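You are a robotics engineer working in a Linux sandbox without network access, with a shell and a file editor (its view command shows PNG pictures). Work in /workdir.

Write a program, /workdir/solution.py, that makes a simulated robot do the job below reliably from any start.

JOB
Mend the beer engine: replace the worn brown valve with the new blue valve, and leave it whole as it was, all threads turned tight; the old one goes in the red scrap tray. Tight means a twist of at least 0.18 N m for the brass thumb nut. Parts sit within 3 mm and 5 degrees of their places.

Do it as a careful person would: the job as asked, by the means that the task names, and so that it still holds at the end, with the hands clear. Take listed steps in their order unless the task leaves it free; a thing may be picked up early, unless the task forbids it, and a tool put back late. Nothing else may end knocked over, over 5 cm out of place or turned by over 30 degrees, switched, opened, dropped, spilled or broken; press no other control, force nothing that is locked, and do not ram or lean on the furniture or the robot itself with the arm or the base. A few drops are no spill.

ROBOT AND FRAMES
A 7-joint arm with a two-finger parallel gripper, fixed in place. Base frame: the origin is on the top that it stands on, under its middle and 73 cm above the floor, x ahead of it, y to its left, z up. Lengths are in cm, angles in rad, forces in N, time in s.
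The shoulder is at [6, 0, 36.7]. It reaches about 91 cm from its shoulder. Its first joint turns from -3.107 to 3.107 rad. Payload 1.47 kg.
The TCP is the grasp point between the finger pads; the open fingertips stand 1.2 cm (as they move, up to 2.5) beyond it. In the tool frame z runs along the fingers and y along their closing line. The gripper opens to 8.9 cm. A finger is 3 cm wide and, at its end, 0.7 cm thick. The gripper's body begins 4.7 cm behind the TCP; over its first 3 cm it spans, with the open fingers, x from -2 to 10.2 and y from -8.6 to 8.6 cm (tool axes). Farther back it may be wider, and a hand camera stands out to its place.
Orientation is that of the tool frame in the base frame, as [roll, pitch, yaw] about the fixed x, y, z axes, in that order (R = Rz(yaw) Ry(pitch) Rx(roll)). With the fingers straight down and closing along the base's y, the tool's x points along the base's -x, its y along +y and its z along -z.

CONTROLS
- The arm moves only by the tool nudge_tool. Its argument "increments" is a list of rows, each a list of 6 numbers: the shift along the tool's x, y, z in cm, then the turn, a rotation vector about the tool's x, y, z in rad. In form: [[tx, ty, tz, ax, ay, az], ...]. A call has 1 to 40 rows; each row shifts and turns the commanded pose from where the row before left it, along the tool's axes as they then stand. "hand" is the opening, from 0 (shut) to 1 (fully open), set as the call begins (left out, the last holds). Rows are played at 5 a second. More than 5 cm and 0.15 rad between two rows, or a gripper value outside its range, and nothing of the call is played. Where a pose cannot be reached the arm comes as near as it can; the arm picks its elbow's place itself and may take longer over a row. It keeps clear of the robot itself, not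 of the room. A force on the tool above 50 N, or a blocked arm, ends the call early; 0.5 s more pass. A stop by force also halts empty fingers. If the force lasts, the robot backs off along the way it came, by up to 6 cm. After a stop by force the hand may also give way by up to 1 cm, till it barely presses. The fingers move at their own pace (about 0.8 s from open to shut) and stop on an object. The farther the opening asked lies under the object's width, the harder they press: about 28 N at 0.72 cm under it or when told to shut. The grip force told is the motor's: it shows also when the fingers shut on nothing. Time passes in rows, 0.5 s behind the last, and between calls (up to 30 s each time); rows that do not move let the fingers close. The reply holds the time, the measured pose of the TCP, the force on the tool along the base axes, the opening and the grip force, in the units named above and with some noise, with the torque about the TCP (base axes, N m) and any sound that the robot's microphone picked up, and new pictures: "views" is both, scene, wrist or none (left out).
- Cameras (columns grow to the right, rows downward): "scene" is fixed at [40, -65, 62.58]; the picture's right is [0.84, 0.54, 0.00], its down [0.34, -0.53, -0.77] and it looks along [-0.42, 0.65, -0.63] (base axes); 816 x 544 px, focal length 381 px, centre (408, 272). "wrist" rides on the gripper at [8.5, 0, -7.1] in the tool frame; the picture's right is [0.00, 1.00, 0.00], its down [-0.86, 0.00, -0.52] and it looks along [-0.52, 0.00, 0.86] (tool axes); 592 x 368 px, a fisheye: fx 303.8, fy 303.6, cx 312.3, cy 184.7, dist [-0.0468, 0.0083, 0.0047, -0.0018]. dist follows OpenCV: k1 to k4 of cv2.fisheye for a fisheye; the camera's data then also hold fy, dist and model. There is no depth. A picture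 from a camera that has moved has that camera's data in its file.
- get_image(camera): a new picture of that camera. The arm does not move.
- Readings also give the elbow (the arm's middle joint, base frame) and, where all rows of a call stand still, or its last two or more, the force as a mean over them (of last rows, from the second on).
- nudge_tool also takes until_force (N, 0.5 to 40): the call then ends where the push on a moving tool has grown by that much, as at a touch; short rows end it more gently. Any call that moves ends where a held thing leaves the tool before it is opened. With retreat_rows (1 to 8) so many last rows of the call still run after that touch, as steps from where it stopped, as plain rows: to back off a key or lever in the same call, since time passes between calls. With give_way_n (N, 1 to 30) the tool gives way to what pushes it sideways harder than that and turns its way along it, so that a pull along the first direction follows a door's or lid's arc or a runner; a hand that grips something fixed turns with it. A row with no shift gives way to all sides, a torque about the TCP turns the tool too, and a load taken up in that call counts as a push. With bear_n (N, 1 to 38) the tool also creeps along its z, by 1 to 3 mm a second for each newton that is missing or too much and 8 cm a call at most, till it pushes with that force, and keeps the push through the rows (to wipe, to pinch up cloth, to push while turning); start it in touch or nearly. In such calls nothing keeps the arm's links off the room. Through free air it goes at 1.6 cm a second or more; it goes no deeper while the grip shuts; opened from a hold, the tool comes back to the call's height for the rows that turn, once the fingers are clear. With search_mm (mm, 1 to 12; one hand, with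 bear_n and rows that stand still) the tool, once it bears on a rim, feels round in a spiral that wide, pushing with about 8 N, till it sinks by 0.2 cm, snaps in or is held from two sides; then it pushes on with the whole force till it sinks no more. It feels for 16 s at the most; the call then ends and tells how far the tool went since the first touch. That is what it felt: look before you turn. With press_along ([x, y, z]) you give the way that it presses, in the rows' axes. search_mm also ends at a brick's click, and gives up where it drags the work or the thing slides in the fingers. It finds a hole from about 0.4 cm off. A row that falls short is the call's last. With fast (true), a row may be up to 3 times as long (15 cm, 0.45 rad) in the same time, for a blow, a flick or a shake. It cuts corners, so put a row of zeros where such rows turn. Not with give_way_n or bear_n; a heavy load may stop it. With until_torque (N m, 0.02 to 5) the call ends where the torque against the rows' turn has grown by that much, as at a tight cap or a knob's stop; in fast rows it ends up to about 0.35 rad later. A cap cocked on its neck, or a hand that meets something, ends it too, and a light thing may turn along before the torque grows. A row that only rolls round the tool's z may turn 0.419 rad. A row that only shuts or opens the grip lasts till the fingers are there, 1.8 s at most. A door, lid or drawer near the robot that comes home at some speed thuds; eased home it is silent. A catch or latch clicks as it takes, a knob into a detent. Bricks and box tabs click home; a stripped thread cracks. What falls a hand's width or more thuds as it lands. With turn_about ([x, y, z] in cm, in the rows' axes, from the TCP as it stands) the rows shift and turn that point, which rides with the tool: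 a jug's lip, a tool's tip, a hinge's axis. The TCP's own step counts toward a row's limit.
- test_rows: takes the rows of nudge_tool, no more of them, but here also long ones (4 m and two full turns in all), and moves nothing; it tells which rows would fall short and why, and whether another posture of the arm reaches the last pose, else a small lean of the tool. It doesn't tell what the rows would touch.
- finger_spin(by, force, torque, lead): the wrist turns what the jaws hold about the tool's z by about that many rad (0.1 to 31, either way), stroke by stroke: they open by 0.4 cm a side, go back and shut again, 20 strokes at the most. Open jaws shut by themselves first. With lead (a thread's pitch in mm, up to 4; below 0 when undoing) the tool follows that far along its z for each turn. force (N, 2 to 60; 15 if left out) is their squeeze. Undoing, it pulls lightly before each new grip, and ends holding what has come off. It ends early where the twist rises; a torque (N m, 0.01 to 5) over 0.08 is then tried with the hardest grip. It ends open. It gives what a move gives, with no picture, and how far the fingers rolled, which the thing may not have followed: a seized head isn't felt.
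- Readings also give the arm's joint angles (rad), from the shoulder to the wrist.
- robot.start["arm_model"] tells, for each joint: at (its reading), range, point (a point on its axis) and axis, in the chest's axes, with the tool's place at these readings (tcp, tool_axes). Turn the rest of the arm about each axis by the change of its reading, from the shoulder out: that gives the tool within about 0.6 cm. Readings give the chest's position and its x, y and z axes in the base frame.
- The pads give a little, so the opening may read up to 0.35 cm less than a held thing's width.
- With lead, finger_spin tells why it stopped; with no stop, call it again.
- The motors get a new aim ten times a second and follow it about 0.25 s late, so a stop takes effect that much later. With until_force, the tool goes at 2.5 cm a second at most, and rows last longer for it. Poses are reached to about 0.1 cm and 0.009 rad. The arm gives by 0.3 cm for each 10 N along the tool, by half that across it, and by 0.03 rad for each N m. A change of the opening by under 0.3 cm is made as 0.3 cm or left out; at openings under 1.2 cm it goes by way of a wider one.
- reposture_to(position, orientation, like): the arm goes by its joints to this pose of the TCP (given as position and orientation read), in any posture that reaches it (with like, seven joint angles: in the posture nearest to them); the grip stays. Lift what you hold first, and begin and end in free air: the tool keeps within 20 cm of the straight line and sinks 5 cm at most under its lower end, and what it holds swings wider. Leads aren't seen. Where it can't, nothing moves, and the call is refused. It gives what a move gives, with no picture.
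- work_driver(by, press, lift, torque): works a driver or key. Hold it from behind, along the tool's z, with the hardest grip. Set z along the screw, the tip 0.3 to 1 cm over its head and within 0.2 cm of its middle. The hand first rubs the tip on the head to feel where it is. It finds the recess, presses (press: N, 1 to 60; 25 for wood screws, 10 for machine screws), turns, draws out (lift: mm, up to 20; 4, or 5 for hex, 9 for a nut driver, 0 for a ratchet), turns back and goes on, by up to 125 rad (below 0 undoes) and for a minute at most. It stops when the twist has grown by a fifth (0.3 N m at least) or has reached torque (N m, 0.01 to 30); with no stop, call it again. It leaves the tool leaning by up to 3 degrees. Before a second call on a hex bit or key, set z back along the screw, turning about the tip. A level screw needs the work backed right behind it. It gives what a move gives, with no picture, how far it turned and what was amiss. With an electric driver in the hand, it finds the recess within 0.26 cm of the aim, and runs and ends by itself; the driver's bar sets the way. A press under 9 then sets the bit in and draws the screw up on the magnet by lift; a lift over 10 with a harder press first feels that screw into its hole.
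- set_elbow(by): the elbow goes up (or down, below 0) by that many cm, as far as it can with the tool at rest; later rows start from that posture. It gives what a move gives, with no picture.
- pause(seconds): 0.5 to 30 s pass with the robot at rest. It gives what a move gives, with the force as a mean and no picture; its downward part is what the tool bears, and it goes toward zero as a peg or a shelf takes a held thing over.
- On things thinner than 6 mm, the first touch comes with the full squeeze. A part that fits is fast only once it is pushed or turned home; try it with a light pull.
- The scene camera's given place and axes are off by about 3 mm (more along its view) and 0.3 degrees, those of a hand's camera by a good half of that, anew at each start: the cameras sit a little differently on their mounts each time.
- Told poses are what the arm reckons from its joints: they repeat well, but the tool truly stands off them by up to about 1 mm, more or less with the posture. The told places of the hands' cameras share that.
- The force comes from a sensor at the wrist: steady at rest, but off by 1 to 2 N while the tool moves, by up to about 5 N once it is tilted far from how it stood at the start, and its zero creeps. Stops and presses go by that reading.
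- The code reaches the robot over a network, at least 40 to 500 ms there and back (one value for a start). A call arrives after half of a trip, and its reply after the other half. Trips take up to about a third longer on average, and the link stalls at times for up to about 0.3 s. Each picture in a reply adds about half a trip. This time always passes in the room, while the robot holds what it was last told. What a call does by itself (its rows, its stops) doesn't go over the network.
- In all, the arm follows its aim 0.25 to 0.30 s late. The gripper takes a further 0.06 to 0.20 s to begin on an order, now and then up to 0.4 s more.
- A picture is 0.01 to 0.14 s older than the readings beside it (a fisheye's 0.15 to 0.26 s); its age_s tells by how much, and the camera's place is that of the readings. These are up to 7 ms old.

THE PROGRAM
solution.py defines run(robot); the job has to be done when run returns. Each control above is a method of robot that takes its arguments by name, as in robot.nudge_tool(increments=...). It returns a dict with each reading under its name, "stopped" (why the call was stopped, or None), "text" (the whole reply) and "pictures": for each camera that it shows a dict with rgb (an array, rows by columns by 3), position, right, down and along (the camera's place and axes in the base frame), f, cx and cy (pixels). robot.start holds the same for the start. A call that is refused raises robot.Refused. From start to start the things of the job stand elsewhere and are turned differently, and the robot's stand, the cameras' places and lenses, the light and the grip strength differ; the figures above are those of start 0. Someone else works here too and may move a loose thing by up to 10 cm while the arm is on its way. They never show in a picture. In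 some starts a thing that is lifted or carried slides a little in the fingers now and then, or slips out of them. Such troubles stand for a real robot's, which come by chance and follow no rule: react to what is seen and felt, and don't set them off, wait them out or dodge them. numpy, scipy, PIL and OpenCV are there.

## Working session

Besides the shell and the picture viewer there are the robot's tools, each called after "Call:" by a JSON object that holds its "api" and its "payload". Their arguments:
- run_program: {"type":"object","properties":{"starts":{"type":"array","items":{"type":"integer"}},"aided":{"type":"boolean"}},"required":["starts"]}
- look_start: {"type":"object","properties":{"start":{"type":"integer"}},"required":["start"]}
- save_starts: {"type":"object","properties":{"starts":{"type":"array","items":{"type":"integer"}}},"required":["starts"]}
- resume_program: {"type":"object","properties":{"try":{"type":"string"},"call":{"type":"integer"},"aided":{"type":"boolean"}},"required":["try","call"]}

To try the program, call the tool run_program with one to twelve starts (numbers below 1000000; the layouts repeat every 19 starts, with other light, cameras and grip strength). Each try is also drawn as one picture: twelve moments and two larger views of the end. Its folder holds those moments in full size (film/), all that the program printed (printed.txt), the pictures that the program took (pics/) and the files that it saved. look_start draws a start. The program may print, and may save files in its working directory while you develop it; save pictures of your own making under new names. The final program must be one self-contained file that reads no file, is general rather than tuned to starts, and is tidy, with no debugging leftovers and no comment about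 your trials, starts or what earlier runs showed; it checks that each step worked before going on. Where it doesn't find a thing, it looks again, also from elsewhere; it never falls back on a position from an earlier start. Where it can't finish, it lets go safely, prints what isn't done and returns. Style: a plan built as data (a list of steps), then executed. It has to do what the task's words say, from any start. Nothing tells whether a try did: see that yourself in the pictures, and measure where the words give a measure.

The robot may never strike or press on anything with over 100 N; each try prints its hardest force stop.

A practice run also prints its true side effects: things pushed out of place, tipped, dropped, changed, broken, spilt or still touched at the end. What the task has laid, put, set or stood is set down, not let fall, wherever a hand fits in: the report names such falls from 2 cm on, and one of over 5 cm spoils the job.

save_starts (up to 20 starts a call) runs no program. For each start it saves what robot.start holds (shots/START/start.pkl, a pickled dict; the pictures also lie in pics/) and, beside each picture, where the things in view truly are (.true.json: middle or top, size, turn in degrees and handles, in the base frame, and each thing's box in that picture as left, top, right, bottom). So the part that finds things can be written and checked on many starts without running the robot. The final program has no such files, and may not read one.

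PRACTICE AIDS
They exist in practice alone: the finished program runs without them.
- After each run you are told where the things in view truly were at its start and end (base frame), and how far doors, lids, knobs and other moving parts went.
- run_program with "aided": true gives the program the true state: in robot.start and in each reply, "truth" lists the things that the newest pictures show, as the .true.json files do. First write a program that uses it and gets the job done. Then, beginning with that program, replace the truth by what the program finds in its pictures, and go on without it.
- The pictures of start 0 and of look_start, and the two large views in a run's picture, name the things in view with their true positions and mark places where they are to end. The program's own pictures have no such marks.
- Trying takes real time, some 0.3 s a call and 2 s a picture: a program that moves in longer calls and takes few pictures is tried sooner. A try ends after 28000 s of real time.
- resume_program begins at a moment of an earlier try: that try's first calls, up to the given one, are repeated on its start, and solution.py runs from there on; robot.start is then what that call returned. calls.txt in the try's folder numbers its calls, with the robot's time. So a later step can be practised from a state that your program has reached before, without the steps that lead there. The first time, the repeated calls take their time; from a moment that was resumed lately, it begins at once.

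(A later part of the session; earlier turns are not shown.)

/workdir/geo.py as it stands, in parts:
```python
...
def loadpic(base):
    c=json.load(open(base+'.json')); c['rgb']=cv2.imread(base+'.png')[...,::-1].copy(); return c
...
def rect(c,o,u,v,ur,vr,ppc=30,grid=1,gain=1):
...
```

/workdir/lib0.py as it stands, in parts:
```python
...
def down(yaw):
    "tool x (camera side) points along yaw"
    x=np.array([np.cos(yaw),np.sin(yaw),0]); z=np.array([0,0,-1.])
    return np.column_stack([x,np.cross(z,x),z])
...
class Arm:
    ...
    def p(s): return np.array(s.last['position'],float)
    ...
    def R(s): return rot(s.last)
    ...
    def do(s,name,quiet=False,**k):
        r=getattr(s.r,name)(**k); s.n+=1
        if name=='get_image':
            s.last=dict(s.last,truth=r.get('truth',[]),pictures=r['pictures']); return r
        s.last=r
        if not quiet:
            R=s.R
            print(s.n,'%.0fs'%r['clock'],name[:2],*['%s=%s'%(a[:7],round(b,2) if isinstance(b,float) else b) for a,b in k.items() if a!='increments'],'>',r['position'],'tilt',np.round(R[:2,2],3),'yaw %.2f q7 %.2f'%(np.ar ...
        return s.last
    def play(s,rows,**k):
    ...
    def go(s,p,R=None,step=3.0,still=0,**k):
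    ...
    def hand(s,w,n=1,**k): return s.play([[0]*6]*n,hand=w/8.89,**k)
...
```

```bash
cd /workdir
cat > ex5.py <<'E'
LOG=[]
def wrap(a): return (a+np.pi)%(2*np.pi)-np.pi
def run(robot):
    try: run1(robot)
    finally: pickle.dump(LOG,open('log.pkl','wb'))
def run1(robot):
    a=Arm(robot)
    f=a.do
    def do(name,quiet=False,**k):
        r=f(name,quiet=True,**k)
        d={x:y for x,y in r.items() if x!='pictures'}; d['call']=(name,k); d['pictures']=r.get('pictures',{}); LOG.append(d); return r
    a.do=do
    def th(n): return [t for t in a.last['truth'] if t['name']==n]
    t=th('top plate')[0]; c=np.array(t['centre'][:2]); yaw=np.radians(t['yaw'])
    ex=np.array([np.cos(yaw),np.sin(yaw)]); ey=np.array([-ex[1],ex[0]])
    S=np.array([6.,0]); out=1 if (c-S)@ex>0 else -1
    def az(p): return np.arctan2(p[1],p[0]-6)
    def arc(p,y,**k):
        p0=a.cp.copy(); p=np.array(p,float); y0=np.arctan2(a.cR[1,0],a.cR[0,0])
        a0,a1=az(p0),az(p); r0,r1=np.hypot(*(p0[:2]-S)),np.hypot(*(p[:2]-S))
        q7=a.last['joint angles'][6]; rel0=-q7+wrap(y0-a0+q7); rel1=wrap(y-a1)
        n=int(max(1,np.ceil(abs(rel1+a1-rel0-a0)/0.14),np.ceil((abs(a1-a0)*max(r0,r1)+abs(r1-r0)+abs(p[2]-p0[2]))/4)))
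        rows=[];P,R=p0,a.cR
        for i in range(1,n+1):
            s=i/n; an=a0+(a1-a0)*s; r=r0+(r1-r0)*s
            Q=np.array([6+r*np.cos(an),r*np.sin(an),p0[2]+(p[2]-p0[2])*s]); R1=down(an+rel0+(rel1-rel0)*s)
            rows.append([float(v) for v in (*(R.T@(Q-P)),*Rot.from_matrix(R.T@R1).as_rotvec())]); P,R=Q,R1
        rows+=[[0]*6]*2
        if len(rows)>40: a.play(rows[:30]); rows=rows[30:]
        a.play(rows,**k)
    def planar():
        q=a.last['joint angles']; y=np.arctan2(a.cR[1,0],a.cR[0,0])
        a.do('reposture_to',position=[float(v) for v in a.cp],orientation=[np.pi,0,float(y)],like=[az(a.cp),q[1],0,q[3],0,q[5],wrap(az(a.cp)-y)])
    front=yaw-np.pi/2; along=yaw if out>0 else yaw+np.pi
    arc([*(c-12*ey),36],front,views='wrist'); planar()
    arc([*(c-12*ey+out*20*ex),36],front,views='wrist')
    arc([*(c+out*2*ex),27],along,views='wrist')
    arc([*c,19],front,views='wrist')
    arc([*c,19],along,views='wrist')
    arc([*c,19],front+np.pi,views='wrist')
    arc([*c,19],along)
    for i in range(4):
        v=np.array(th('blue valve')[0]['centre']) if th('blue valve') else v
        if i==0:
            arc([*v[:2],19],along,hand=4.5/8.89,views='wrist')
            v=np.array(th('blue valve')[0]['centre'])
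        arc([*v[:2],9],along,views='wrist' if i==0 else 'none')
        if np.linalg.norm(np.array(th('blue valve')[0]['centre'])-v)>0.5: print('moved'); continue
        a.go([*v[:2],3.6],step=1,until_force=5)
        if a.last['stopped']: a.go([*v[:2],20]); break
        a.hand(1.9,n=3)
        for z in (4.6,7,12,19): a.go([*v[:2],z],step=1)
        a.go([*(v[:2]+out*8*ex),19]); a.go([*v[:2],19]); a.go([*v[:2],6])
        a.go([*v[:2],2.7],step=0.2,until_force=3)
        a.hand(4.5,n=2); a.go([*v[:2],9],views='wrist' if i==3 else 'none')
        if th('blue valve')[0]['tilt']>10: a.do('get_image',camera='wrist'); break
E
cat lib0.py ex5.py > solution.py
```

```text
(no output)
```

Call:
{"api": "run_program", "payload": {"starts": [0,1,2], "aided": true}}

```text
start 0: the program ran to its end; ended at 126 s after 61 calls; force stops 0; side effects: none; picture: runs/011_start0/film.png
truly, at the start (base frame, cm): blue valve middle [4.4, -20.5, 1.2], turned -26.0 degrees; clear barrel middle [5.7, -35.0, 6.2], turned -90.0 degrees; piston middle [5.7, -35.0, 8.7], turned -90.0 degrees; top plate middle [5.7, -35.0, 11.4], turned -90.0 degrees; brass thumb nut middle [5.7, -30.4, 12.1], turned -90.0 degrees; brass thumb nut middle [5.7, -39.6, 12.1], turned -90.0 degrees; scrap tray top [4.9, -52.2, 0.4], turned -2.0 degrees; red scrap tray middle [4.9, -52.2, 1.4], turned -2.0 degrees
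truly, at the end (base frame, cm): blue valve middle [4.4, -20.5, 1.2], turned -26.0 degrees; clear barrel middle [5.7, -35.0, 6.2], turned -90.0 degrees; piston middle [5.7, -35.0, 8.7], turned -90.0 degrees; top plate middle [5.7, -35.0, 11.4], turned -90.0 degrees; brass thumb nut middle [5.7, -30.4, 12.1], turned -90.0 degrees; brass thumb nut middle [5.7, -39.6, 12.1], turned -90.0 degrees; scrap tray top [4.9, -52.2, 0.4], turned -2.0 degrees; leaflet middle [29.4, -42.2, 13.3], turned -88.0 degrees; red scrap tray middle [4.9, -52.2, 1.4], turned -2.0 degrees

start 1: the program ran to its end; ended at 117 s after 61 calls; force stops 0; side effects: none; picture: runs/011_start1/film.png
truly, at the start (base frame, cm): blue valve middle [36.8, 30.3, 1.2], turned 14.0 degrees; clear barrel middle [20.7, 28.8, 6.2], turned 45.0 degrees; piston middle [20.7, 28.8, 8.7], turned 45.0 degrees; top plate middle [20.7, 28.8, 11.4], turned 45.0 degrees; brass thumb nut middle [17.5, 25.5, 12.1], turned 45.0 degrees; brass thumb nut middle [24.0, 32.0, 12.1], turned 45.0 degrees; scrap tray top [37.4, 43.6, 0.4], turned -25.0 degrees; leaflet middle [8.1, 47.6, 13.3], turned 52.0 degrees
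truly, at the end (base frame, cm): blue valve middle [36.9, 30.4, 1.2], turned 16.0 degrees; clear barrel middle [20.7, 28.8, 6.2], turned 45.0 degrees; piston middle [20.7, 28.8, 8.7], turned 45.0 degrees; top plate middle [20.7, 28.8, 11.4], turned 45.0 degrees; brass thumb nut middle [17.5, 25.5, 12.1], turned 45.0 degrees; brass thumb nut middle [24.0, 32.0, 12.1], turned 45.0 degrees; scrap tray top [37.4, 43.6, 0.4], turned -25.0 degrees; red scrap tray middle [37.4, 43.6, 1.4], turned -25.0 degrees; leaflet middle [8.1, 47.6, 13.3], turned 52.0 degrees

start 2: the program ran to its end; ended at 117 s after 61 calls; force stops 0; side effects: none; picture: runs/011_start2/film.png
truly, at the start (base frame, cm): blue valve middle [38.4, -16.0, 1.2], turned -164.0 degrees; clear barrel middle [28.8, -20.7, 6.2], turned -45.0 degrees; piston middle [28.8, -20.7, 8.7], turned -45.0 degrees; top plate middle [28.8, -20.7, 11.4], turned -45.0 degrees; brass thumb nut middle [25.5, -17.5, 12.1], turned -45.0 degrees; brass thumb nut middle [32.0, -24.0, 12.1], turned -45.0 degrees; scrap tray top [51.1, -38.0, 0.4], turned -45.0 degrees; leaflet middle [41.4, 0.0, 13.3], turned -45.0 degrees; red scrap tray middle [51.1, -38.0, 1.4], turned -45.0 degrees
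truly, at the end (base frame, cm): blue valve middle [38.7, -15.9, 1.2], turned -163.0 degrees; clear barrel middle [28.8, -20.7, 6.2], turned -45.0 degrees; piston middle [28.8, -20.7, 8.7], turned -45.0 degrees; top plate middle [28.8, -20.7, 11.4], turned -45.0 degrees; brass thumb nut middle [25.5, -17.5, 12.1], turned -45.0 degrees; brass thumb nut middle [32.0, -24.0, 12.1], turned -45.0 degrees; leaflet middle [41.4, 0.0, 13.3], turned -45.0 degrees; red scrap tray middle [51.1, -38.0, 1.4], turned -45.0 degrees
```

```bash
cd /workdir; ls runs; ls runs/011*
```

```text
002_start4
003_start9
004_start4
005_start4
006_start4
007_start4
008_start4
009_start4
010_start4
011_start0
011_start1
011_start2
runs/011_start0:
calls.txt
film
film.png
log.pkl
pics
printed.txt
solution.py

runs/011_start1:
calls.txt
film
film.png
log.pkl
pics
printed.txt
solution.py

runs/011_start2:
calls.txt
film
film.png
log.pkl
pics
printed.txt
solution.py
```

Call:
{"api": "run_program", "payload": {"starts": [3,4,5,6,7,8,9,10,11,12,13,14], "aided": true}}

```text
start 3: the program ran to its end; ended at 127 s after 61 calls; force stops 0; side effects: none; picture: runs/012_start3/film.png
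truly, at the start (base frame, cm): blue valve middle [28.9, -22.7, 1.2], turned 151.0 degrees; clear barrel middle [24.3, -35.0, 6.2], turned 90.0 degrees; piston middle [24.3, -35.0, 8.7], turned 90.0 degrees; top plate middle [24.3, -35.0, 11.4], turned 90.0 degrees; brass thumb nut middle [24.3, -39.6, 12.1], turned 90.0 degrees; brass thumb nut middle [24.3, -30.4, 12.1], turned 90.0 degrees; scrap tray top [22.9, -12.0, 0.4], turned 146.0 degrees
truly, at the end (base frame, cm): blue valve middle [29.2, -22.7, 1.2], turned 152.0 degrees; clear barrel middle [24.3, -35.0, 6.2], turned 90.0 degrees; piston middle [24.3, -35.0, 8.7], turned 90.0 degrees; top plate middle [24.3, -35.0, 11.4], turned 90.0 degrees; brass thumb nut middle [24.3, -30.4, 12.1], turned 90.0 degrees; scrap tray top [22.9, -12.0, 0.4], turned 146.0 degrees; red scrap tray middle [22.9, -12.0, 1.4], turned 146.0 degrees; leaflet middle [2.4, -39.9, 13.3], turned 94.0 degrees

start 4: the program ran to its end; ended at 115 s after 61 calls; force stops 0; side effects: none; picture: runs/012_start4/film.png
truly, at the start (base frame, cm): blue valve middle [51.0, 2.4, 1.2], turned -24.0 degrees; clear barrel middle [35.0, 5.7, 6.2], turned 0.0 degrees; piston middle [35.0, 5.7, 8.7], turned 0.0 degrees; top plate middle [35.0, 5.7, 11.4], turned 0.0 degrees; brass thumb nut middle [30.4, 5.7, 12.1], turned 0.0 degrees; brass thumb nut middle [39.6, 5.7, 12.1], turned 0.0 degrees; scrap tray top [63.0, 9.2, 0.4], turned 0.0 degrees
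truly, at the end (base frame, cm): blue valve middle [51.1, 2.4, 1.2], turned -26.0 degrees; clear barrel middle [35.0, 5.7, 6.2], turned 0.0 degrees; piston middle [35.0, 5.7, 8.7], turned 0.0 degrees; top plate middle [35.0, 5.7, 11.4], turned 0.0 degrees; brass thumb nut middle [30.4, 5.7, 12.1], turned 0.0 degrees; brass thumb nut middle [39.6, 5.7, 12.1], turned 0.0 degrees; scrap tray top [63.0, 9.2, 0.4], turned 0.0 degrees; red scrap tray middle [63.0, 9.2, 1.4], turned 0.0 degrees; leaflet middle [41.8, 30.6, 13.3], turned -1.0 degrees

start 5: the program ran to its end; ended at 132 s after 61 calls; force stops 0; side effects: none; picture: runs/012_start5/film.png
truly, at the start (base frame, cm): blue valve middle [50.7, -2.3, 1.2], turned -97.0 degrees; clear barrel middle [30.0, 5.7, 6.2], turned 0.0 degrees; piston middle [30.0, 5.7, 8.7], turned 0.0 degrees; top plate middle [30.0, 5.7, 11.4], turned 0.0 degrees; brass thumb nut middle [25.4, 5.7, 12.1], turned 0.0 degrees; brass thumb nut middle [34.6, 5.7, 12.1], turned 0.0 degrees; scrap tray top [55.3, 9.7, 0.4], turned -17.0 degrees; leaflet middle [35.2, 27.9, 13.3], turned 1.0 degrees
truly, at the end (base frame, cm): blue valve middle [50.9, -2.3, 1.2], turned -98.0 degrees; clear barrel middle [30.0, 5.7, 6.2], turned 0.0 degrees; piston middle [30.0, 5.7, 8.7], turned 0.0 degrees; top plate middle [30.0, 5.7, 11.4], turned 0.0 degrees; brass thumb nut middle [25.4, 5.7, 12.1], turned 0.0 degrees; brass thumb nut middle [34.6, 5.7, 12.1], turned 0.0 degrees; scrap tray top [55.3, 9.7, 0.4], turned -17.0 degrees; red scrap tray middle [55.3, 9.7, 1.4], turned -17.0 degrees; leaflet middle [35.2, 27.9, 13.3], turned 1.0 degrees

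start 6: the program ran to its end; ended at 112 s after 61 calls; force stops 0; side effects: none; picture: runs/012_start6/film.png
truly, at the start (base frame, cm): blue valve middle [42.4, -30.8, 1.2], turned 2.0 degrees; clear barrel middle [28.8, -20.7, 6.2], turned -45.0 degrees; piston middle [28.8, -20.7, 8.7], turned -45.0 degrees; top plate middle [28.8, -20.7, 11.4], turned -45.0 degrees; brass thumb nut middle [25.5, -17.5, 12.1], turned -45.0 degrees; brass thumb nut middle [32.0, -24.0, 12.1], turned -45.0 degrees; scrap tray top [51.1, -38.0, 0.4], turned -45.0 degrees; leaflet middle [39.4, -1.6, 13.3], turned -54.0 degrees; red scrap tray middle [51.1, -38.0, 1.4], turned -45.0 degrees
truly, at the end (base frame, cm): blue valve middle [42.7, -30.8, 1.2], turned 1.0 degrees; clear barrel middle [28.8, -20.7, 6.2], turned -45.0 degrees; piston middle [28.8, -20.7, 8.7], turned -45.0 degrees; top plate middle [28.8, -20.7, 11.4], turned -45.0 degrees; brass thumb nut middle [25.5, -17.5, 12.1], turned -45.0 degrees; brass thumb nut middle [32.0, -24.0, 12.1], turned -45.0 degrees; scrap tray top [51.1, -38.0, 0.4], turned -45.0 degrees; red scrap tray middle [51.1, -38.0, 1.4], turned -45.0 degrees; leaflet middle [39.4, -1.6, 13.3], turned -54.0 degrees

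start 7: the program ran to its end; ended at 126 s after 61 calls; force stops 0; side effects: none; picture: runs/012_start7/film.png
truly, at the start (base frame, cm): blue valve middle [48.0, -1.6, 1.2], turned 95.0 degrees; clear barrel middle [35.0, 5.7, 6.2], turned 0.0 degrees; piston middle [35.0, 5.7, 8.7], turned 0.0 degrees; top plate middle [35.0, 5.7, 11.4], turned 0.0 degrees; brass thumb nut middle [30.4, 5.7, 12.1], turned 0.0 degrees; brass thumb nut middle [39.6, 5.7, 12.1], turned 0.0 degrees; scrap tray top [57.2, 0.4, 0.4], turned 96.0 degrees; leaflet middle [43.1, 23.7, 13.3], turned -2.0 degrees
truly, at the end (base frame, cm): blue valve middle [48.1, -1.7, 1.2], turned 95.0 degrees; clear barrel middle [35.0, 5.7, 6.2], turned 0.0 degrees; piston middle [35.0, 5.7, 8.7], turned 0.0 degrees; top plate middle [35.0, 5.7, 11.4], turned 0.0 degrees; brass thumb nut middle [30.4, 5.7, 12.1], turned 0.0 degrees; brass thumb nut middle [39.6, 5.7, 12.1], turned 0.0 degrees; scrap tray top [57.2, 0.4, 0.4], turned 96.0 degrees; red scrap tray middle [57.2, 0.4, 1.4], turned 96.0 degrees; leaflet middle [43.1, 23.7, 13.3], turned -2.0 degrees

start 8: the program ran to its end; ended at 117 s after 61 calls; force stops 0; side effects: none; picture: runs/012_start8/film.png
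truly, at the start (base frame, cm): blue valve middle [36.2, 34.6, 1.2], turned -67.0 degrees; clear barrel middle [24.2, 25.2, 6.2], turned 45.0 degrees; piston middle [24.2, 25.2, 8.7], turned 45.0 degrees; top plate middle [24.2, 25.2, 11.4], turned 45.0 degrees; brass thumb nut middle [21.0, 22.0, 12.1], turned 45.0 degrees; brass thumb nut middle [27.5, 28.5, 12.1], turned 45.0 degrees; scrap tray top [41.6, 47.5, 0.4], turned 45.0 degrees; leaflet middle [8.6, 41.6, 13.3], turned 45.0 degrees
truly, at the end (base frame, cm): blue valve middle [36.3, 34.6, 1.2], turned -68.0 degrees; clear barrel middle [24.2, 25.2, 6.2], turned 45.0 degrees; piston middle [24.2, 25.2, 8.7], turned 45.0 degrees; top plate middle [24.2, 25.2, 11.4], turned 45.0 degrees; brass thumb nut middle [21.0, 22.0, 12.1], turned 45.0 degrees; brass thumb nut middle [27.5, 28.5, 12.1], turned 45.0 degrees; scrap tray top [41.6, 47.5, 0.4], turned 45.0 degrees; red scrap tray middle [41.6, 47.5, 1.4], turned 45.0 degrees; leaflet middle [8.6, 41.6, 13.3], turned 45.0 degrees

start 9: the program ran to its end; ended at 135 s after 61 calls; force stops 0; side effects: none; picture: runs/012_start9/film.png
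truly, at the start (base frame, cm): blue valve middle [27.0, 42.4, 1.2], turned -175.0 degrees; clear barrel middle [20.7, 28.8, 6.2], turned 45.0 degrees; piston middle [20.7, 28.8, 8.7], turned 45.0 degrees; top plate middle [20.7, 28.8, 11.4], turned 45.0 degrees; brass thumb nut middle [17.5, 25.5, 12.1], turned 45.0 degrees; brass thumb nut middle [24.0, 32.0, 12.1], turned 45.0 degrees; scrap tray top [36.1, 49.2, 0.4], turned -156.0 degrees
truly, at the end (base frame, cm): blue valve middle [27.2, 42.5, 1.2], turned -175.0 degrees; clear barrel middle [20.7, 28.8, 6.2], turned 45.0 degrees; piston middle [20.7, 28.8, 8.7], turned 45.0 degrees; top plate middle [20.7, 28.8, 11.4], turned 45.0 degrees; brass thumb nut middle [17.5, 25.5, 12.1], turned 45.0 degrees; brass thumb nut middle [24.0, 32.0, 12.1], turned 45.0 degrees; scrap tray top [36.1, 49.2, 0.4], turned -156.0 degrees; red scrap tray middle [36.1, 49.2, 1.4], turned -156.0 degrees; leaflet middle [8.4, 50.6, 13.3], turned 42.0 degrees

start 10: the program ran to its end; ended at 34 s after 12 calls; force stops 0; side effects: none; picture: runs/012_start10/film.png
truly, at the start (base frame, cm): blue valve middle [30.8, -9.6, 1.2], turned 142.0 degrees; clear barrel middle [41.9, -7.5, 6.2], turned 135.0 degrees; piston middle [41.9, -7.5, 8.7], turned 135.0 degrees; top plate middle [41.9, -7.5, 11.4], turned 135.0 degrees; brass thumb nut middle [45.2, -10.8, 12.1], turned 135.0 degrees; brass thumb nut middle [38.7, -4.3, 12.1], turned 135.0 degrees; scrap tray top [26.6, 5.8, 0.4], turned -28.0 degrees; leaflet middle [28.7, -26.9, 13.3], turned 134.0 degrees; red scrap tray middle [26.6, 5.8, 1.4], turned -28.0 degrees
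truly, at the end (base frame, cm): blue valve middle [30.8, -9.6, 1.2], turned 142.0 degrees; clear barrel middle [41.9, -7.5, 6.2], turned 135.0 degrees; piston middle [41.9, -7.5, 8.7], turned 135.0 degrees; top plate middle [41.9, -7.5, 11.4], turned 135.0 degrees; brass thumb nut middle [45.2, -10.8, 12.1], turned 135.0 degrees; brass thumb nut middle [38.7, -4.3, 12.1], turned 135.0 degrees; scrap tray top [26.6, 5.8, 0.4], turned -28.0 degrees; leaflet middle [28.7, -26.9, 13.3], turned 134.0 degrees; red scrap tray middle [26.6, 5.8, 1.4], turned -28.0 degrees

start 11: the program ran to its end; ended at 125 s after 61 calls; force stops 0; side effects: none; picture: runs/012_start11/film.png
truly, at the start (base frame, cm): blue valve middle [26.9, 36.6, 1.2], turned 77.0 degrees; clear barrel middle [20.7, 21.7, 6.2], turned 45.0 degrees; piston middle [20.7, 21.7, 8.7], turned 45.0 degrees; top plate middle [20.7, 21.7, 11.4], turned 45.0 degrees; brass thumb nut middle [17.5, 18.5, 12.1], turned 45.0 degrees; brass thumb nut middle [24.0, 25.0, 12.1], turned 45.0 degrees; scrap tray top [38.0, 44.0, 0.4], turned 45.0 degrees
truly, at the end (base frame, cm): blue valve middle [27.0, 36.6, 1.2], turned 76.0 degrees; clear barrel middle [20.7, 21.7, 6.2], turned 45.0 degrees; piston middle [20.7, 21.7, 8.7], turned 45.0 degrees; top plate middle [20.7, 21.7, 11.4], turned 45.0 degrees; brass thumb nut middle [17.5, 18.5, 12.1], turned 45.0 degrees; brass thumb nut middle [24.0, 25.0, 12.1], turned 45.0 degrees; scrap tray top [38.0, 44.0, 0.4], turned 45.0 degrees; red scrap tray middle [38.0, 44.0, 1.4], turned 45.0 degrees; leaflet middle [8.5, 42.6, 13.3], turned 44.0 degrees

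start 12: the program ran to its end; ended at 35 s after 12 calls; force stops 0; side effects: none; picture: runs/012_start12/film.png
truly, at the start (base frame, cm): blue valve middle [23.7, -21.0, 1.2], turned -73.0 degrees; clear barrel middle [24.3, -35.0, 6.2], turned 90.0 degrees; piston middle [24.3, -35.0, 8.7], turned 90.0 degrees; top plate middle [24.3, -35.0, 11.4], turned 90.0 degrees; brass thumb nut middle [24.3, -39.6, 12.1], turned 90.0 degrees; brass thumb nut middle [24.3, -30.4, 12.1], turned 90.0 degrees; scrap tray top [25.6, -9.2, 0.4], turned 106.0 degrees; red scrap tray middle [25.6, -9.2, 1.4], turned 106.0 degrees
truly, at the end (base frame, cm): blue valve middle [16.1, -19.8, 1.2], turned -72.0 degrees; clear barrel middle [24.3, -35.0, 6.2], turned 90.0 degrees; piston middle [24.3, -35.0, 8.7], turned 90.0 degrees; top plate middle [24.3, -35.0, 11.4], turned 90.0 degrees; brass thumb nut middle [24.3, -39.6, 12.1], turned 90.0 degrees; brass thumb nut middle [24.3, -30.4, 12.1], turned 90.0 degrees; scrap tray top [25.6, -9.2, 0.4], turned 106.0 degrees; red scrap tray middle [25.6, -9.2, 1.4], turned 106.0 degrees; leaflet middle [2.6, -35.6, 13.3], turned 87.0 degrees

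start 13: the program ran to its end; ended at 34 s after 12 calls; force stops 0; side effects: none; picture: runs/012_start13/film.png
truly, at the start (base frame, cm): blue valve middle [15.3, 36.4, 1.2], turned 161.0 degrees; clear barrel middle [20.7, 28.8, 6.2], turned 45.0 degrees; piston middle [20.7, 28.8, 8.7], turned 45.0 degrees; top plate middle [20.7, 28.8, 11.4], turned 45.0 degrees; brass thumb nut middle [17.5, 25.5, 12.1], turned 45.0 degrees; brass thumb nut middle [24.0, 32.0, 12.1], turned 45.0 degrees; scrap tray top [38.0, 51.1, 0.4], turned 45.0 degrees; red scrap tray middle [38.0, 51.1, 1.4], turned 45.0 degrees
truly, at the end (base frame, cm): blue valve middle [15.3, 36.4, 1.2], turned 161.0 degrees; clear barrel middle [20.7, 28.8, 6.2], turned 45.0 degrees; piston middle [20.7, 28.8, 8.7], turned 45.0 degrees; top plate middle [20.7, 28.8, 11.4], turned 45.0 degrees; brass thumb nut middle [17.5, 25.5, 12.1], turned 45.0 degrees; brass thumb nut middle [24.0, 32.0, 12.1], turned 45.0 degrees; scrap tray top [38.0, 51.1, 0.4], turned 45.0 degrees; leaflet middle [3.1, 43.2, 13.3], turned 46.0 degrees; red scrap tray middle [38.0, 51.1, 1.4], turned 45.0 degrees

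start 14: the program ran to its end; ended at 136 s after 61 calls; force stops 0; side effects: none; picture: runs/012_start14/film.png
truly, at the start (base frame, cm): blue valve middle [32.1, -35.6, 1.2], turned 45.0 degrees; clear barrel middle [28.8, -20.7, 6.2], turned -45.0 degrees; piston middle [28.8, -20.7, 8.7], turned -45.0 degrees; top plate middle [28.8, -20.7, 11.4], turned -45.0 degrees; brass thumb nut middle [25.5, -17.5, 12.1], turned -45.0 degrees; brass thumb nut middle [32.0, -24.0, 12.1], turned -45.0 degrees; scrap tray top [51.1, -38.0, 0.4], turned -45.0 degrees
truly, at the end (base frame, cm): blue valve middle [32.4, -35.6, 1.2], turned 44.0 degrees; clear barrel middle [28.8, -20.7, 6.2], turned -45.0 degrees; piston middle [28.8, -20.7, 8.7], turned -45.0 degrees; scrap tray top [51.1, -38.0, 0.4], turned -45.0 degrees; red scrap tray middle [51.1, -38.0, 1.4], turned -45.0 degrees; leaflet middle [45.7, -4.5, 13.3], turned -41.0 degrees
```

Call:
{"api": "run_program", "payload": {"starts": [15,16,17,18], "aided": true}}

```text
start 15: the program ran to its end; ended at 123 s after 61 calls; force stops 0; side effects: none; picture: runs/013_start15/film.png
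truly, at the start (base frame, cm): blue valve middle [14.5, -43.0, 1.2], turned 42.0 degrees; clear barrel middle [5.7, -35.0, 6.2], turned -90.0 degrees; piston middle [5.7, -35.0, 8.7], turned -90.0 degrees; top plate middle [5.7, -35.0, 11.4], turned -90.0 degrees; brass thumb nut middle [5.7, -30.4, 12.1], turned -90.0 degrees; brass thumb nut middle [5.7, -39.6, 12.1], turned -90.0 degrees; scrap tray top [10.2, -55.2, 0.4], turned 22.0 degrees; leaflet middle [30.0, -34.5, 13.3], turned -89.0 degrees; red scrap tray middle [10.2, -55.2, 1.4], turned 22.0 degrees
truly, at the end (base frame, cm): blue valve middle [14.5, -43.1, 1.2], turned 42.0 degrees; clear barrel middle [5.7, -35.0, 6.2], turned -90.0 degrees; piston middle [5.7, -35.0, 8.7], turned -90.0 degrees; top plate middle [5.7, -35.0, 11.4], turned -90.0 degrees; brass thumb nut middle [5.7, -30.4, 12.1], turned -90.0 degrees; brass thumb nut middle [5.7, -39.6, 12.1], turned -90.0 degrees; scrap tray top [10.2, -55.2, 0.4], turned 22.0 degrees; red scrap tray middle [10.2, -55.2, 1.4], turned 22.0 degrees; leaflet middle [30.0, -34.5, 13.3], turned -89.0 degrees

start 16: the program ran to its end; ended at 123 s after 61 calls; force stops 0; side effects: none; picture: runs/013_start16/film.png
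truly, at the start (base frame, cm): blue valve middle [33.6, 35.1, 1.2], turned 108.0 degrees; clear barrel middle [20.7, 28.8, 6.2], turned 45.0 degrees; piston middle [20.7, 28.8, 8.7], turned 45.0 degrees; top plate middle [20.7, 28.8, 11.4], turned 45.0 degrees; brass thumb nut middle [17.5, 25.5, 12.1], turned 45.0 degrees; brass thumb nut middle [24.0, 32.0, 12.1], turned 45.0 degrees; scrap tray top [38.7, 46.5, 0.4], turned -106.0 degrees; leaflet middle [5.2, 43.8, 13.3], turned 49.0 degrees
truly, at the end (base frame, cm): blue valve middle [33.7, 35.1, 1.2], turned 108.0 degrees; clear barrel middle [20.7, 28.8, 6.2], turned 45.0 degrees; piston middle [20.7, 28.8, 8.7], turned 45.0 degrees; top plate middle [20.7, 28.8, 11.4], turned 45.0 degrees; brass thumb nut middle [17.5, 25.5, 12.1], turned 45.0 degrees; brass thumb nut middle [24.0, 32.0, 12.1], turned 45.0 degrees; scrap tray top [38.7, 46.5, 0.4], turned -106.0 degrees; red scrap tray middle [38.7, 46.5, 1.4], turned -106.0 degrees; leaflet middle [5.2, 43.8, 13.3], turned 49.0 degrees

start 17: the program ran to its end; ended at 34 s after 12 calls; force stops 0; side effects: none; picture: runs/013_start17/film.png
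truly, at the start (base frame, cm): blue valve middle [14.3, 34.4, 1.2], turned 29.0 degrees; clear barrel middle [20.7, 28.8, 6.2], turned 45.0 degrees; piston middle [20.7, 28.8, 8.7], turned 45.0 degrees; top plate middle [20.7, 28.8, 11.4], turned 45.0 degrees; brass thumb nut middle [17.5, 25.5, 12.1], turned 45.0 degrees; brass thumb nut middle [24.0, 32.0, 12.1], turned 45.0 degrees; scrap tray top [38.0, 51.1, 0.4], turned 45.0 degrees
truly, at the end (base frame, cm): blue valve middle [14.3, 34.4, 1.2], turned 29.0 degrees; clear barrel middle [20.7, 28.8, 6.2], turned 45.0 degrees; piston middle [20.7, 28.8, 8.7], turned 45.0 degrees; top plate middle [20.7, 28.8, 11.4], turned 45.0 degrees; brass thumb nut middle [17.5, 25.5, 12.1], turned 45.0 degrees; brass thumb nut middle [24.0, 32.0, 12.1], turned 45.0 degrees; scrap tray top [38.0, 51.1, 0.4], turned 45.0 degrees; leaflet middle [4.5, 43.7, 13.3], turned 46.0 degrees; red scrap tray middle [38.0, 51.1, 1.4], turned 45.0 degrees

start 18: the program ran to its end; ended at 129 s after 61 calls; force stops 0; side effects: none; picture: runs/013_start18/film.png
truly, at the start (base frame, cm): blue valve middle [39.8, -28.0, 1.2], turned -70.0 degrees; clear barrel middle [21.7, -20.7, 6.2], turned -45.0 degrees; piston middle [21.7, -20.7, 8.7], turned -45.0 degrees; top plate middle [21.7, -20.7, 11.4], turned -45.0 degrees; brass thumb nut middle [18.5, -17.5, 12.1], turned -45.0 degrees; brass thumb nut middle [25.0, -24.0, 12.1], turned -45.0 degrees; scrap tray top [35.6, -39.4, 0.4], turned 83.0 degrees; leaflet middle [42.5, -8.1, 13.3], turned -44.0 degrees; red scrap tray middle [35.6, -39.4, 1.4], turned 83.0 degrees
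truly, at the end (base frame, cm): blue valve middle [31.9, -29.5, 1.2], turned -71.0 degrees; clear barrel middle [21.7, -20.7, 6.2], turned -45.0 degrees; piston middle [21.7, -20.7, 8.7], turned -45.0 degrees; top plate middle [21.7, -20.7, 11.4], turned -45.0 degrees; brass thumb nut middle [18.5, -17.5, 12.1], turned -45.0 degrees; brass thumb nut middle [25.0, -24.0, 12.1], turned -45.0 degrees; scrap tray top [35.6, -39.4, 0.4], turned 83.0 degrees; red scrap tray middle [35.6, -39.4, 1.4], turned 83.0 degrees; leaflet middle [42.5, -8.1, 13.3], turned -44.0 degrees
```

```bash
cd /workdir
cat > an1.py <<'E'
import pickle,glob,numpy as np
from geo import *
tiles=[]
for s in range(19):
    L=pickle.load(open(glob.glob(f'runs/01[123]_start{s}/log.pkl')[0],'rb'))
    prev=None;ev=[]
    for i,r in enumerate(L):
        v=[t for t in r['truth'] if t['name']=='blue valve']
        if not v: continue
        c=np.array(v[0]['centre']); rel=c-np.array(r['position']); held=r['grasp_force']>3
        if prev is not None:
            if held and prev[2] and np.linalg.norm(rel-prev[1])>0.2: ev.append(f"slide@{i} {np.round(rel-prev[1],1)} tilt{v[0]['tilt']}")
            if not held and not prev[2] and np.linalg.norm(c-prev[0])>0.5: ev.append(f"moved@{i} t{r['clock']} tcp{np.round(-rel)} {np.round(c-prev[0],1)}")
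        prev=(c,rel,held)
        if r['stopped'] and r['call'][1].get('until_force')==5: ev.append(f"stop@{i} z{r['position'][2]}")
        if 'heard' in r['text'] or 'reach' in r['text']: ev.append(f'{i}:'+[l for l in r['text'].split('\n') if 'heard' in l or 'reach' in l][0][:50])
    Q=np.array([r['joint angles'] for r in L])
    print(s,'max q3 %.2f q5 %.2f q7 %.2f min q6 %.2f max q4 %.2f'%(abs(Q[2:,2]).max(),abs(Q[2:,4]).max(),abs(Q[2:,6]).max(),Q[:,5].min(),Q[:,3].max()),'repost %.1fs'%(L[1]['clock']-L[0]['clock']),ev)
    t=[t for r in L for t in r['truth'] if t['name']=='top plate'][0]; y=np.radians(t['yaw']); ex=np.array([np.cos(y),np.sin(y),0]); ey=np.array([-ex[1],ex[0],0]); c=np.array([*t['centre'][:2],0])
    pics=[r['pictures']['wrist'] for r in L if 'wrist' in r['pictures']]
    im=rect(pics[0],c,ex,ey,(-42,42),(-24,24),7,grid=0,gain=1.4)
    def px(p): d=np.array([p[0],p[1],0])-c; return (int((d@ex+42)*7),int((24-d@ey)*7))
    cv2.circle(im,px((6,0)),4,(0,0,255),-1); cv2.circle(im,px((6,0)),22*7,(0,0,255),1)
    cv2.polylines(im,[np.array([px(p) for p in ((16,16),(16,-16),(-16,-16),(-16,16))])],True,(0,255,255))
    cv2.putText(im,str(s),(5,20),0,0.7,(0,255,255),2); tiles.append(im)
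tiles+=[0*im]*2
cv2.imwrite('tmp/a.png',np.vstack([np.hstack(tiles[i:i+3]) for i in range(0,21,3)]))
E
python3 an1.py
```

```text
0 max q3 0.42 q5 0.43 q7 1.58 min q6 0.46 max q4 3.16 repost 1.3s ['9:out of reach, approached as far as the arm can: ro', '10:out of reach, approached as far as the arm can: ro']
1 max q3 0.46 q5 0.20 q7 1.73 min q6 0.26 max q4 2.74 repost 1.0s ['slide@19 [ 0.  -0.  -0.3] tilt0']
2 max q3 0.53 q5 0.53 q7 1.48 min q6 0.14 max q4 2.80 repost 1.0s []
3 max q3 0.83 q5 0.82 q7 2.06 min q6 0.05 max q4 2.78 repost 1.1s []
4 max q3 0.42 q5 0.25 q7 1.58 min q6 0.29 max q4 2.83 repost 1.1s []
5 max q3 0.44 q5 0.36 q7 1.55 min q6 0.29 max q4 2.99 repost 1.2s []
6 max q3 0.40 q5 0.20 q7 1.47 min q6 0.35 max q4 2.80 repost 0.9s []
7 max q3 0.43 q5 0.25 q7 1.58 min q6 0.23 max q4 2.83 repost 1.0s []
8 max q3 0.43 q5 0.22 q7 1.57 min q6 0.32 max q4 2.79 repost 1.1s []
9 max q3 0.45 q5 0.29 q7 1.74 min q6 0.35 max q4 2.75 repost 1.9s []
10 max q3 0.32 q5 0.25 q7 2.16 min q6 0.09 max q4 2.96 repost 1.0s ['stop@10 z7.13']
11 max q3 0.47 q5 0.35 q7 1.51 min q6 0.25 max q4 2.94 repost 1.1s []
12 max q3 0.36 q5 0.18 q7 2.06 min q6 0.06 max q4 2.93 repost 1.0s ['moved@10 t33.7 tcp[ 8. -1.  5.] [-7.6  1.2  0. ]', 'stop@10 z6.37']
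13 max q3 0.44 q5 0.29 q7 1.74 min q6 0.27 max q4 2.74 repost 1.2s ['stop@10 z7.23']
14 max q3 0.40 q5 0.20 q7 1.47 min q6 0.28 max q4 2.79 repost 1.4s []
15 max q3 0.35 q5 0.33 q7 1.58 min q6 0.29 max q4 2.65 repost 1.5s []
16 max q3 0.38 q5 0.16 q7 1.76 min q6 0.29 max q4 2.74 repost 1.0s []
17 max q3 0.44 q5 0.29 q7 1.74 min q6 0.26 max q4 2.75 repost 1.3s ['stop@10 z7.7']
18 max q3 0.40 q5 0.31 q7 1.57 min q6 0.18 max q4 2.95 repost 1.5s ['moved@23 t58.0 tcp[8. 1. 2.] [-7.8 -1.4  0. ]']
```

View /workdir/tmp/a.png

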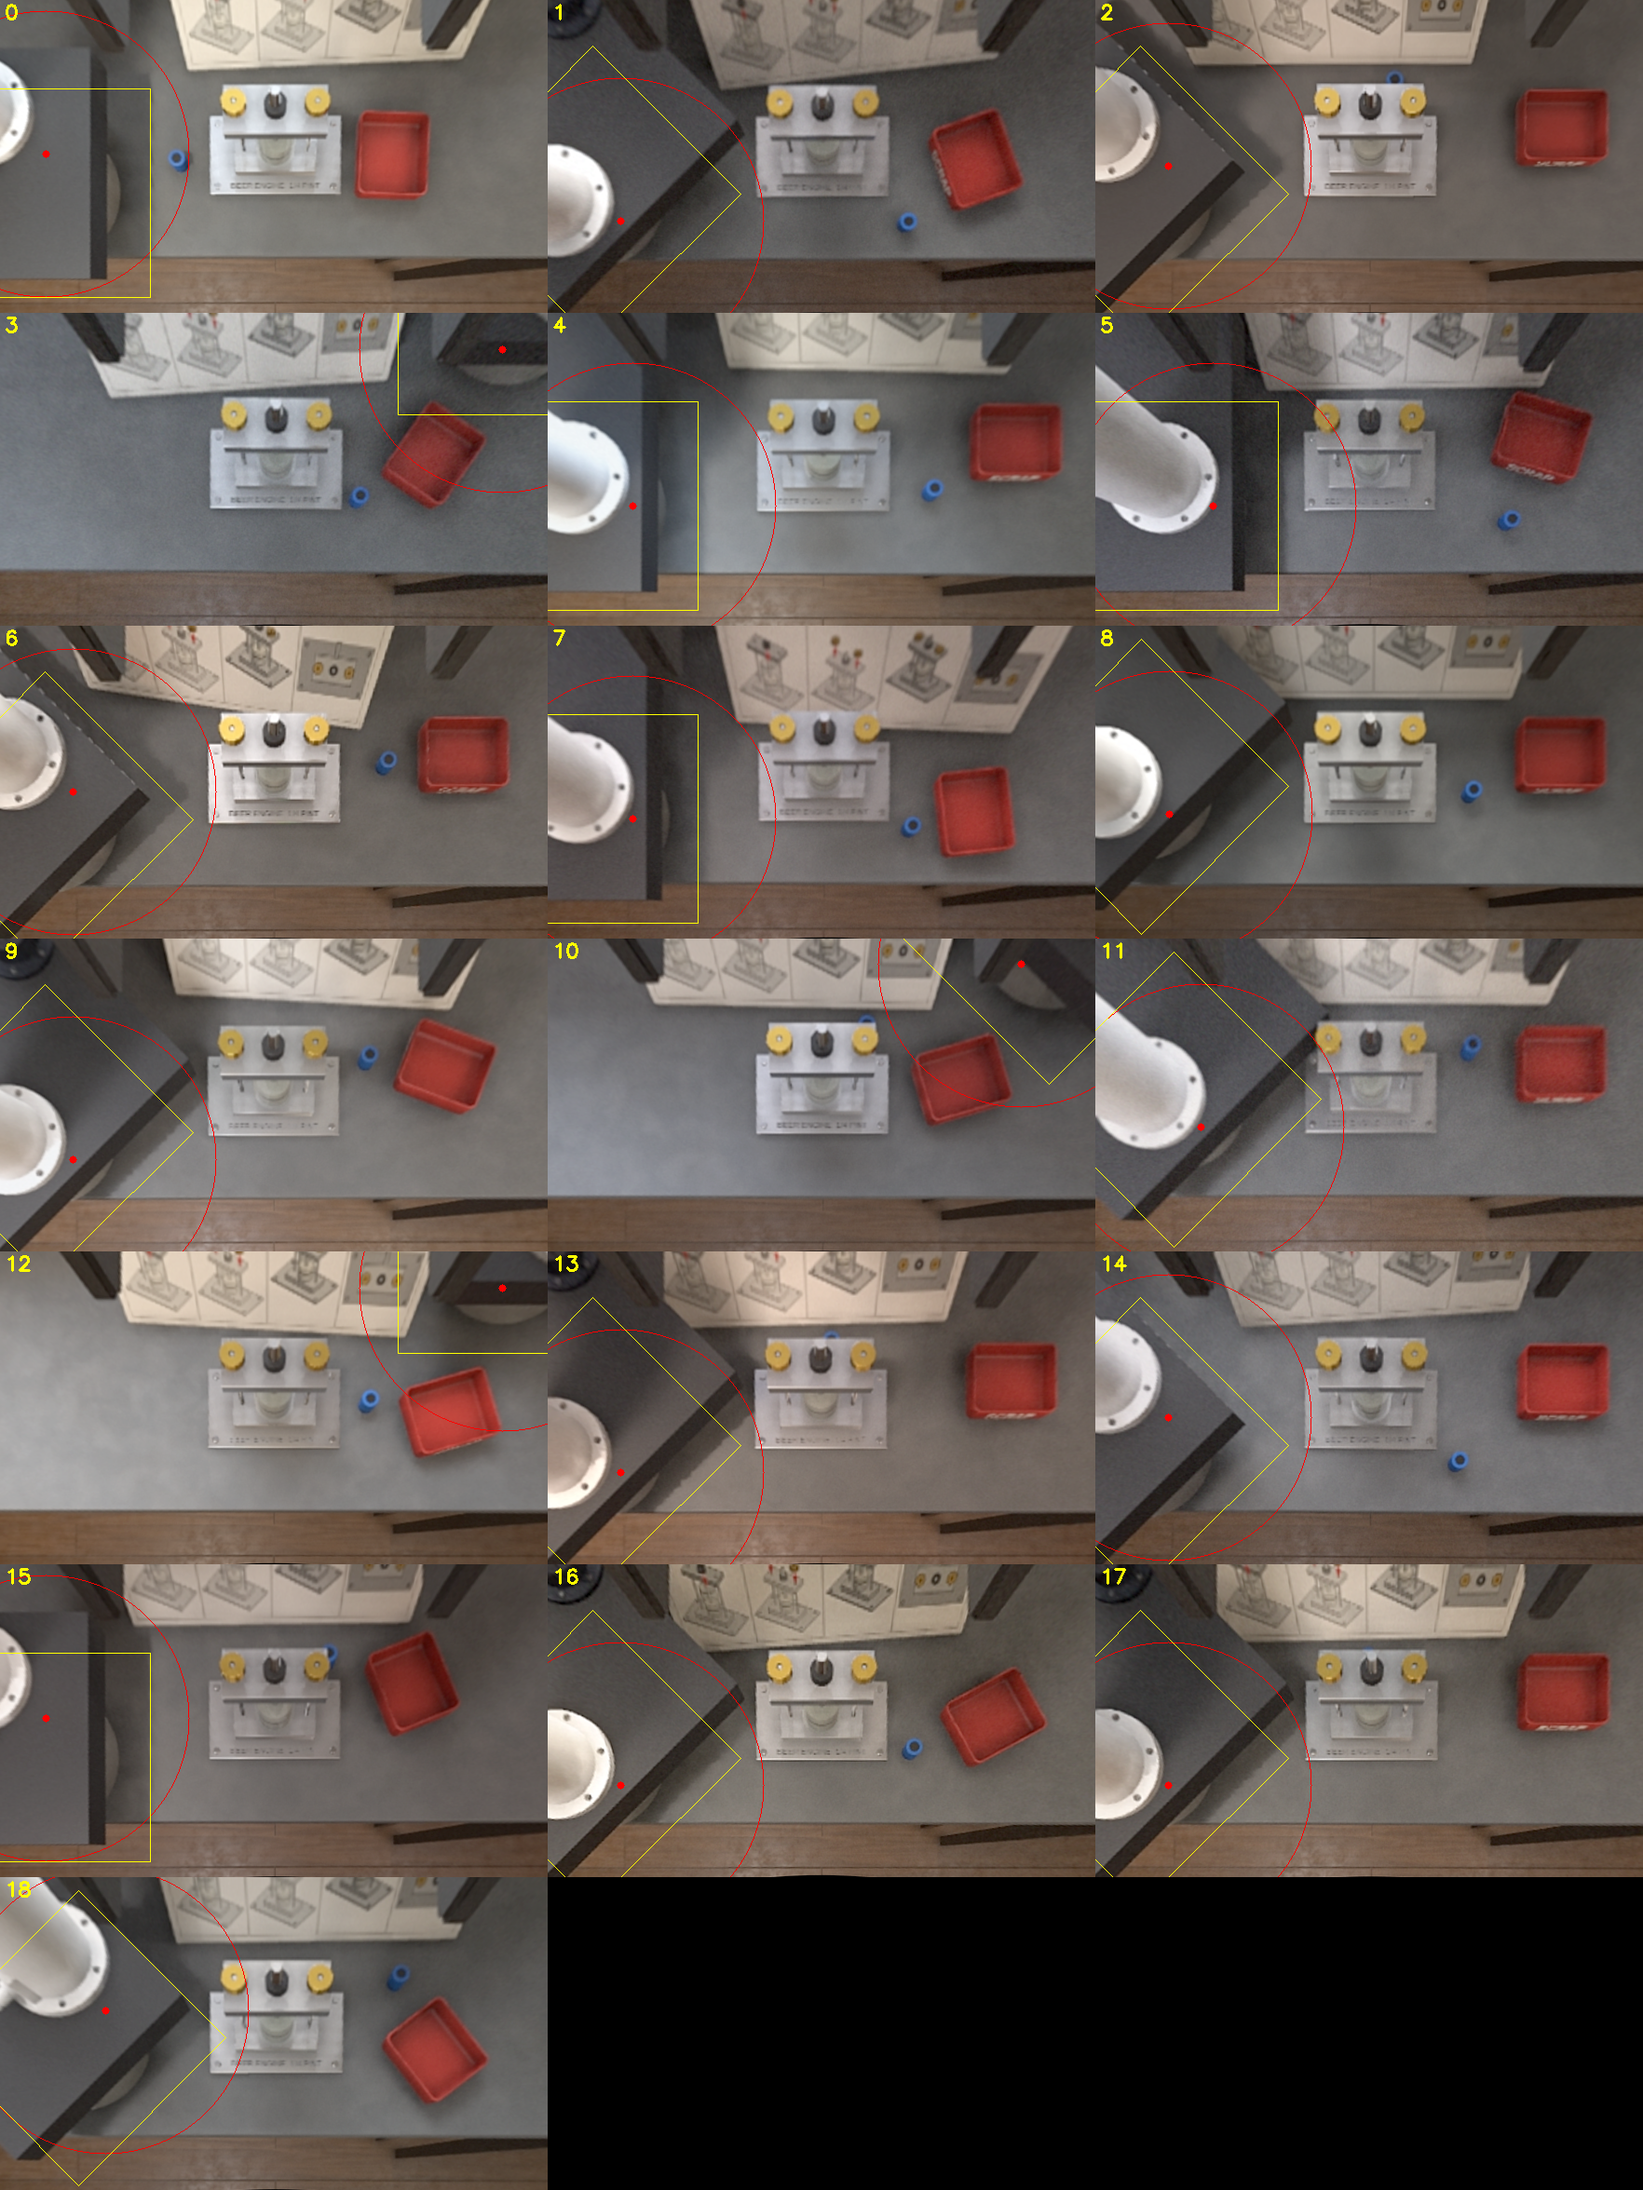

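```bash
cd /workdir
cat > an2.py <<'E'
import pickle,glob,numpy as np
from geo import *
L=pickle.load(open('runs/011_start0/log.pkl','rb'))
for i in (8,9,10,11,12,13):
    r=L[i]; print(r['position'],r['orientation'],r['joint angles'],[l for l in r['text'].split('\n') if 'reach' in l])
L=pickle.load(open('runs/012_start5/log.pkl','rb'))
pics=[r['pictures']['wrist'] for r in L if 'wrist' in r['pictures']]
a=rect(pics[0],[0,0,10],[1,0,0],[0,1,0],(0,20),(-20,20),20,grid=2,gain=1.6)
L=pickle.load(open('runs/012_start14/log.pkl','rb'))
pics=[r['pictures']['wrist'] for r in L if 'wrist' in r['pictures']]
ex=np.array([1,-1,0])/2**.5; ey=np.array([1,1,0])/2**.5
b=rect(pics[4],[28.8,-20.7,12.9],ex,ey,(-7,7),(-3.2,3.4),60,gain=1.3)
c=rect(pics[4],[28.8,-20.7,11.4],ex,ey,(-7,7),(-3.4,3.4),60,gain=1.3)
b=np.vstack([b,c])[:800]
cv2.imwrite('tmp/a.png',np.hstack([a,b]))
P='runs/009_start4/pics/'
T=[]
for n,o,h in (('196',(60,-3,8),3.5),('180',(25,-5,2.4),3.5),('204',(35,5.7,2.9),3.5),('212',(51,2.4,2.4),1.75)):
    T.append(rect(loadpic(P+n+'_wrist'),o,[1,0,0],[0,1,0],(-h,h),(-h,h),210/h,gain=1.3)[:420,:420])
P='runs/008_start4/pics/'
for n,o,h in (('163',(36,-7.05,2.4),1.75),('163',(40.6,-7.05,1.2),1.75),('150',(51.8,-5.9,1.5),1.75),('165',(35,5.7,14.4),1.75)):
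    T.append(rect(loadpic(P+n+'_wrist'),o,[1,0,0],[0,1,0],(-h,h),(-h,h),210/h,gain=1.3)[:420,:420])
cv2.imwrite('tmp/b.png',np.vstack([np.hstack(T[:4]),np.hstack(T[4:])]))
E
python3 an2.py
```

```text
[4.42, -20.53, 18.91] [3.142, 0.002, -1.567] [-1.726, -0.815, 0.115, 3.11, 0.112, 0.848, -0.154] []
[4.41, -20.47, 12.83] [3.141, 0.005, -1.567] [-1.892, -0.487, 0.419, 3.157, 0.428, 0.476, -0.335] ["out of reach, approached as far as the arm can: row 2 (row 2: the arm would meet the robot's body; short by 0.6 cm and 0.0 rad)"]
[4.43, -20.51, 12.86] [3.14, 0.002, -1.567] [-1.888, -0.49, 0.419, 3.159, 0.429, 0.475, -0.333] ["out of reach, approached as far as the arm can: row 1 (row 1: the arm would meet the robot's body; short by 0.9 cm and 0.0 rad)"]
[4.43, -20.51, 12.86] [3.14, 0.002, -1.567] [-1.888, -0.49, 0.419, 3.159, 0.429, 0.476, -0.333] []
[4.44, -20.42, 13.8] [3.14, 0.002, -1.565] [-1.885, -0.564, 0.41, 3.159, 0.417, 0.55, -0.328] []
[4.43, -20.46, 16.26] [3.14, 0.002, -1.567] [-1.887, -0.719, 0.384, 3.14, 0.382, 0.719, -0.318] []
```

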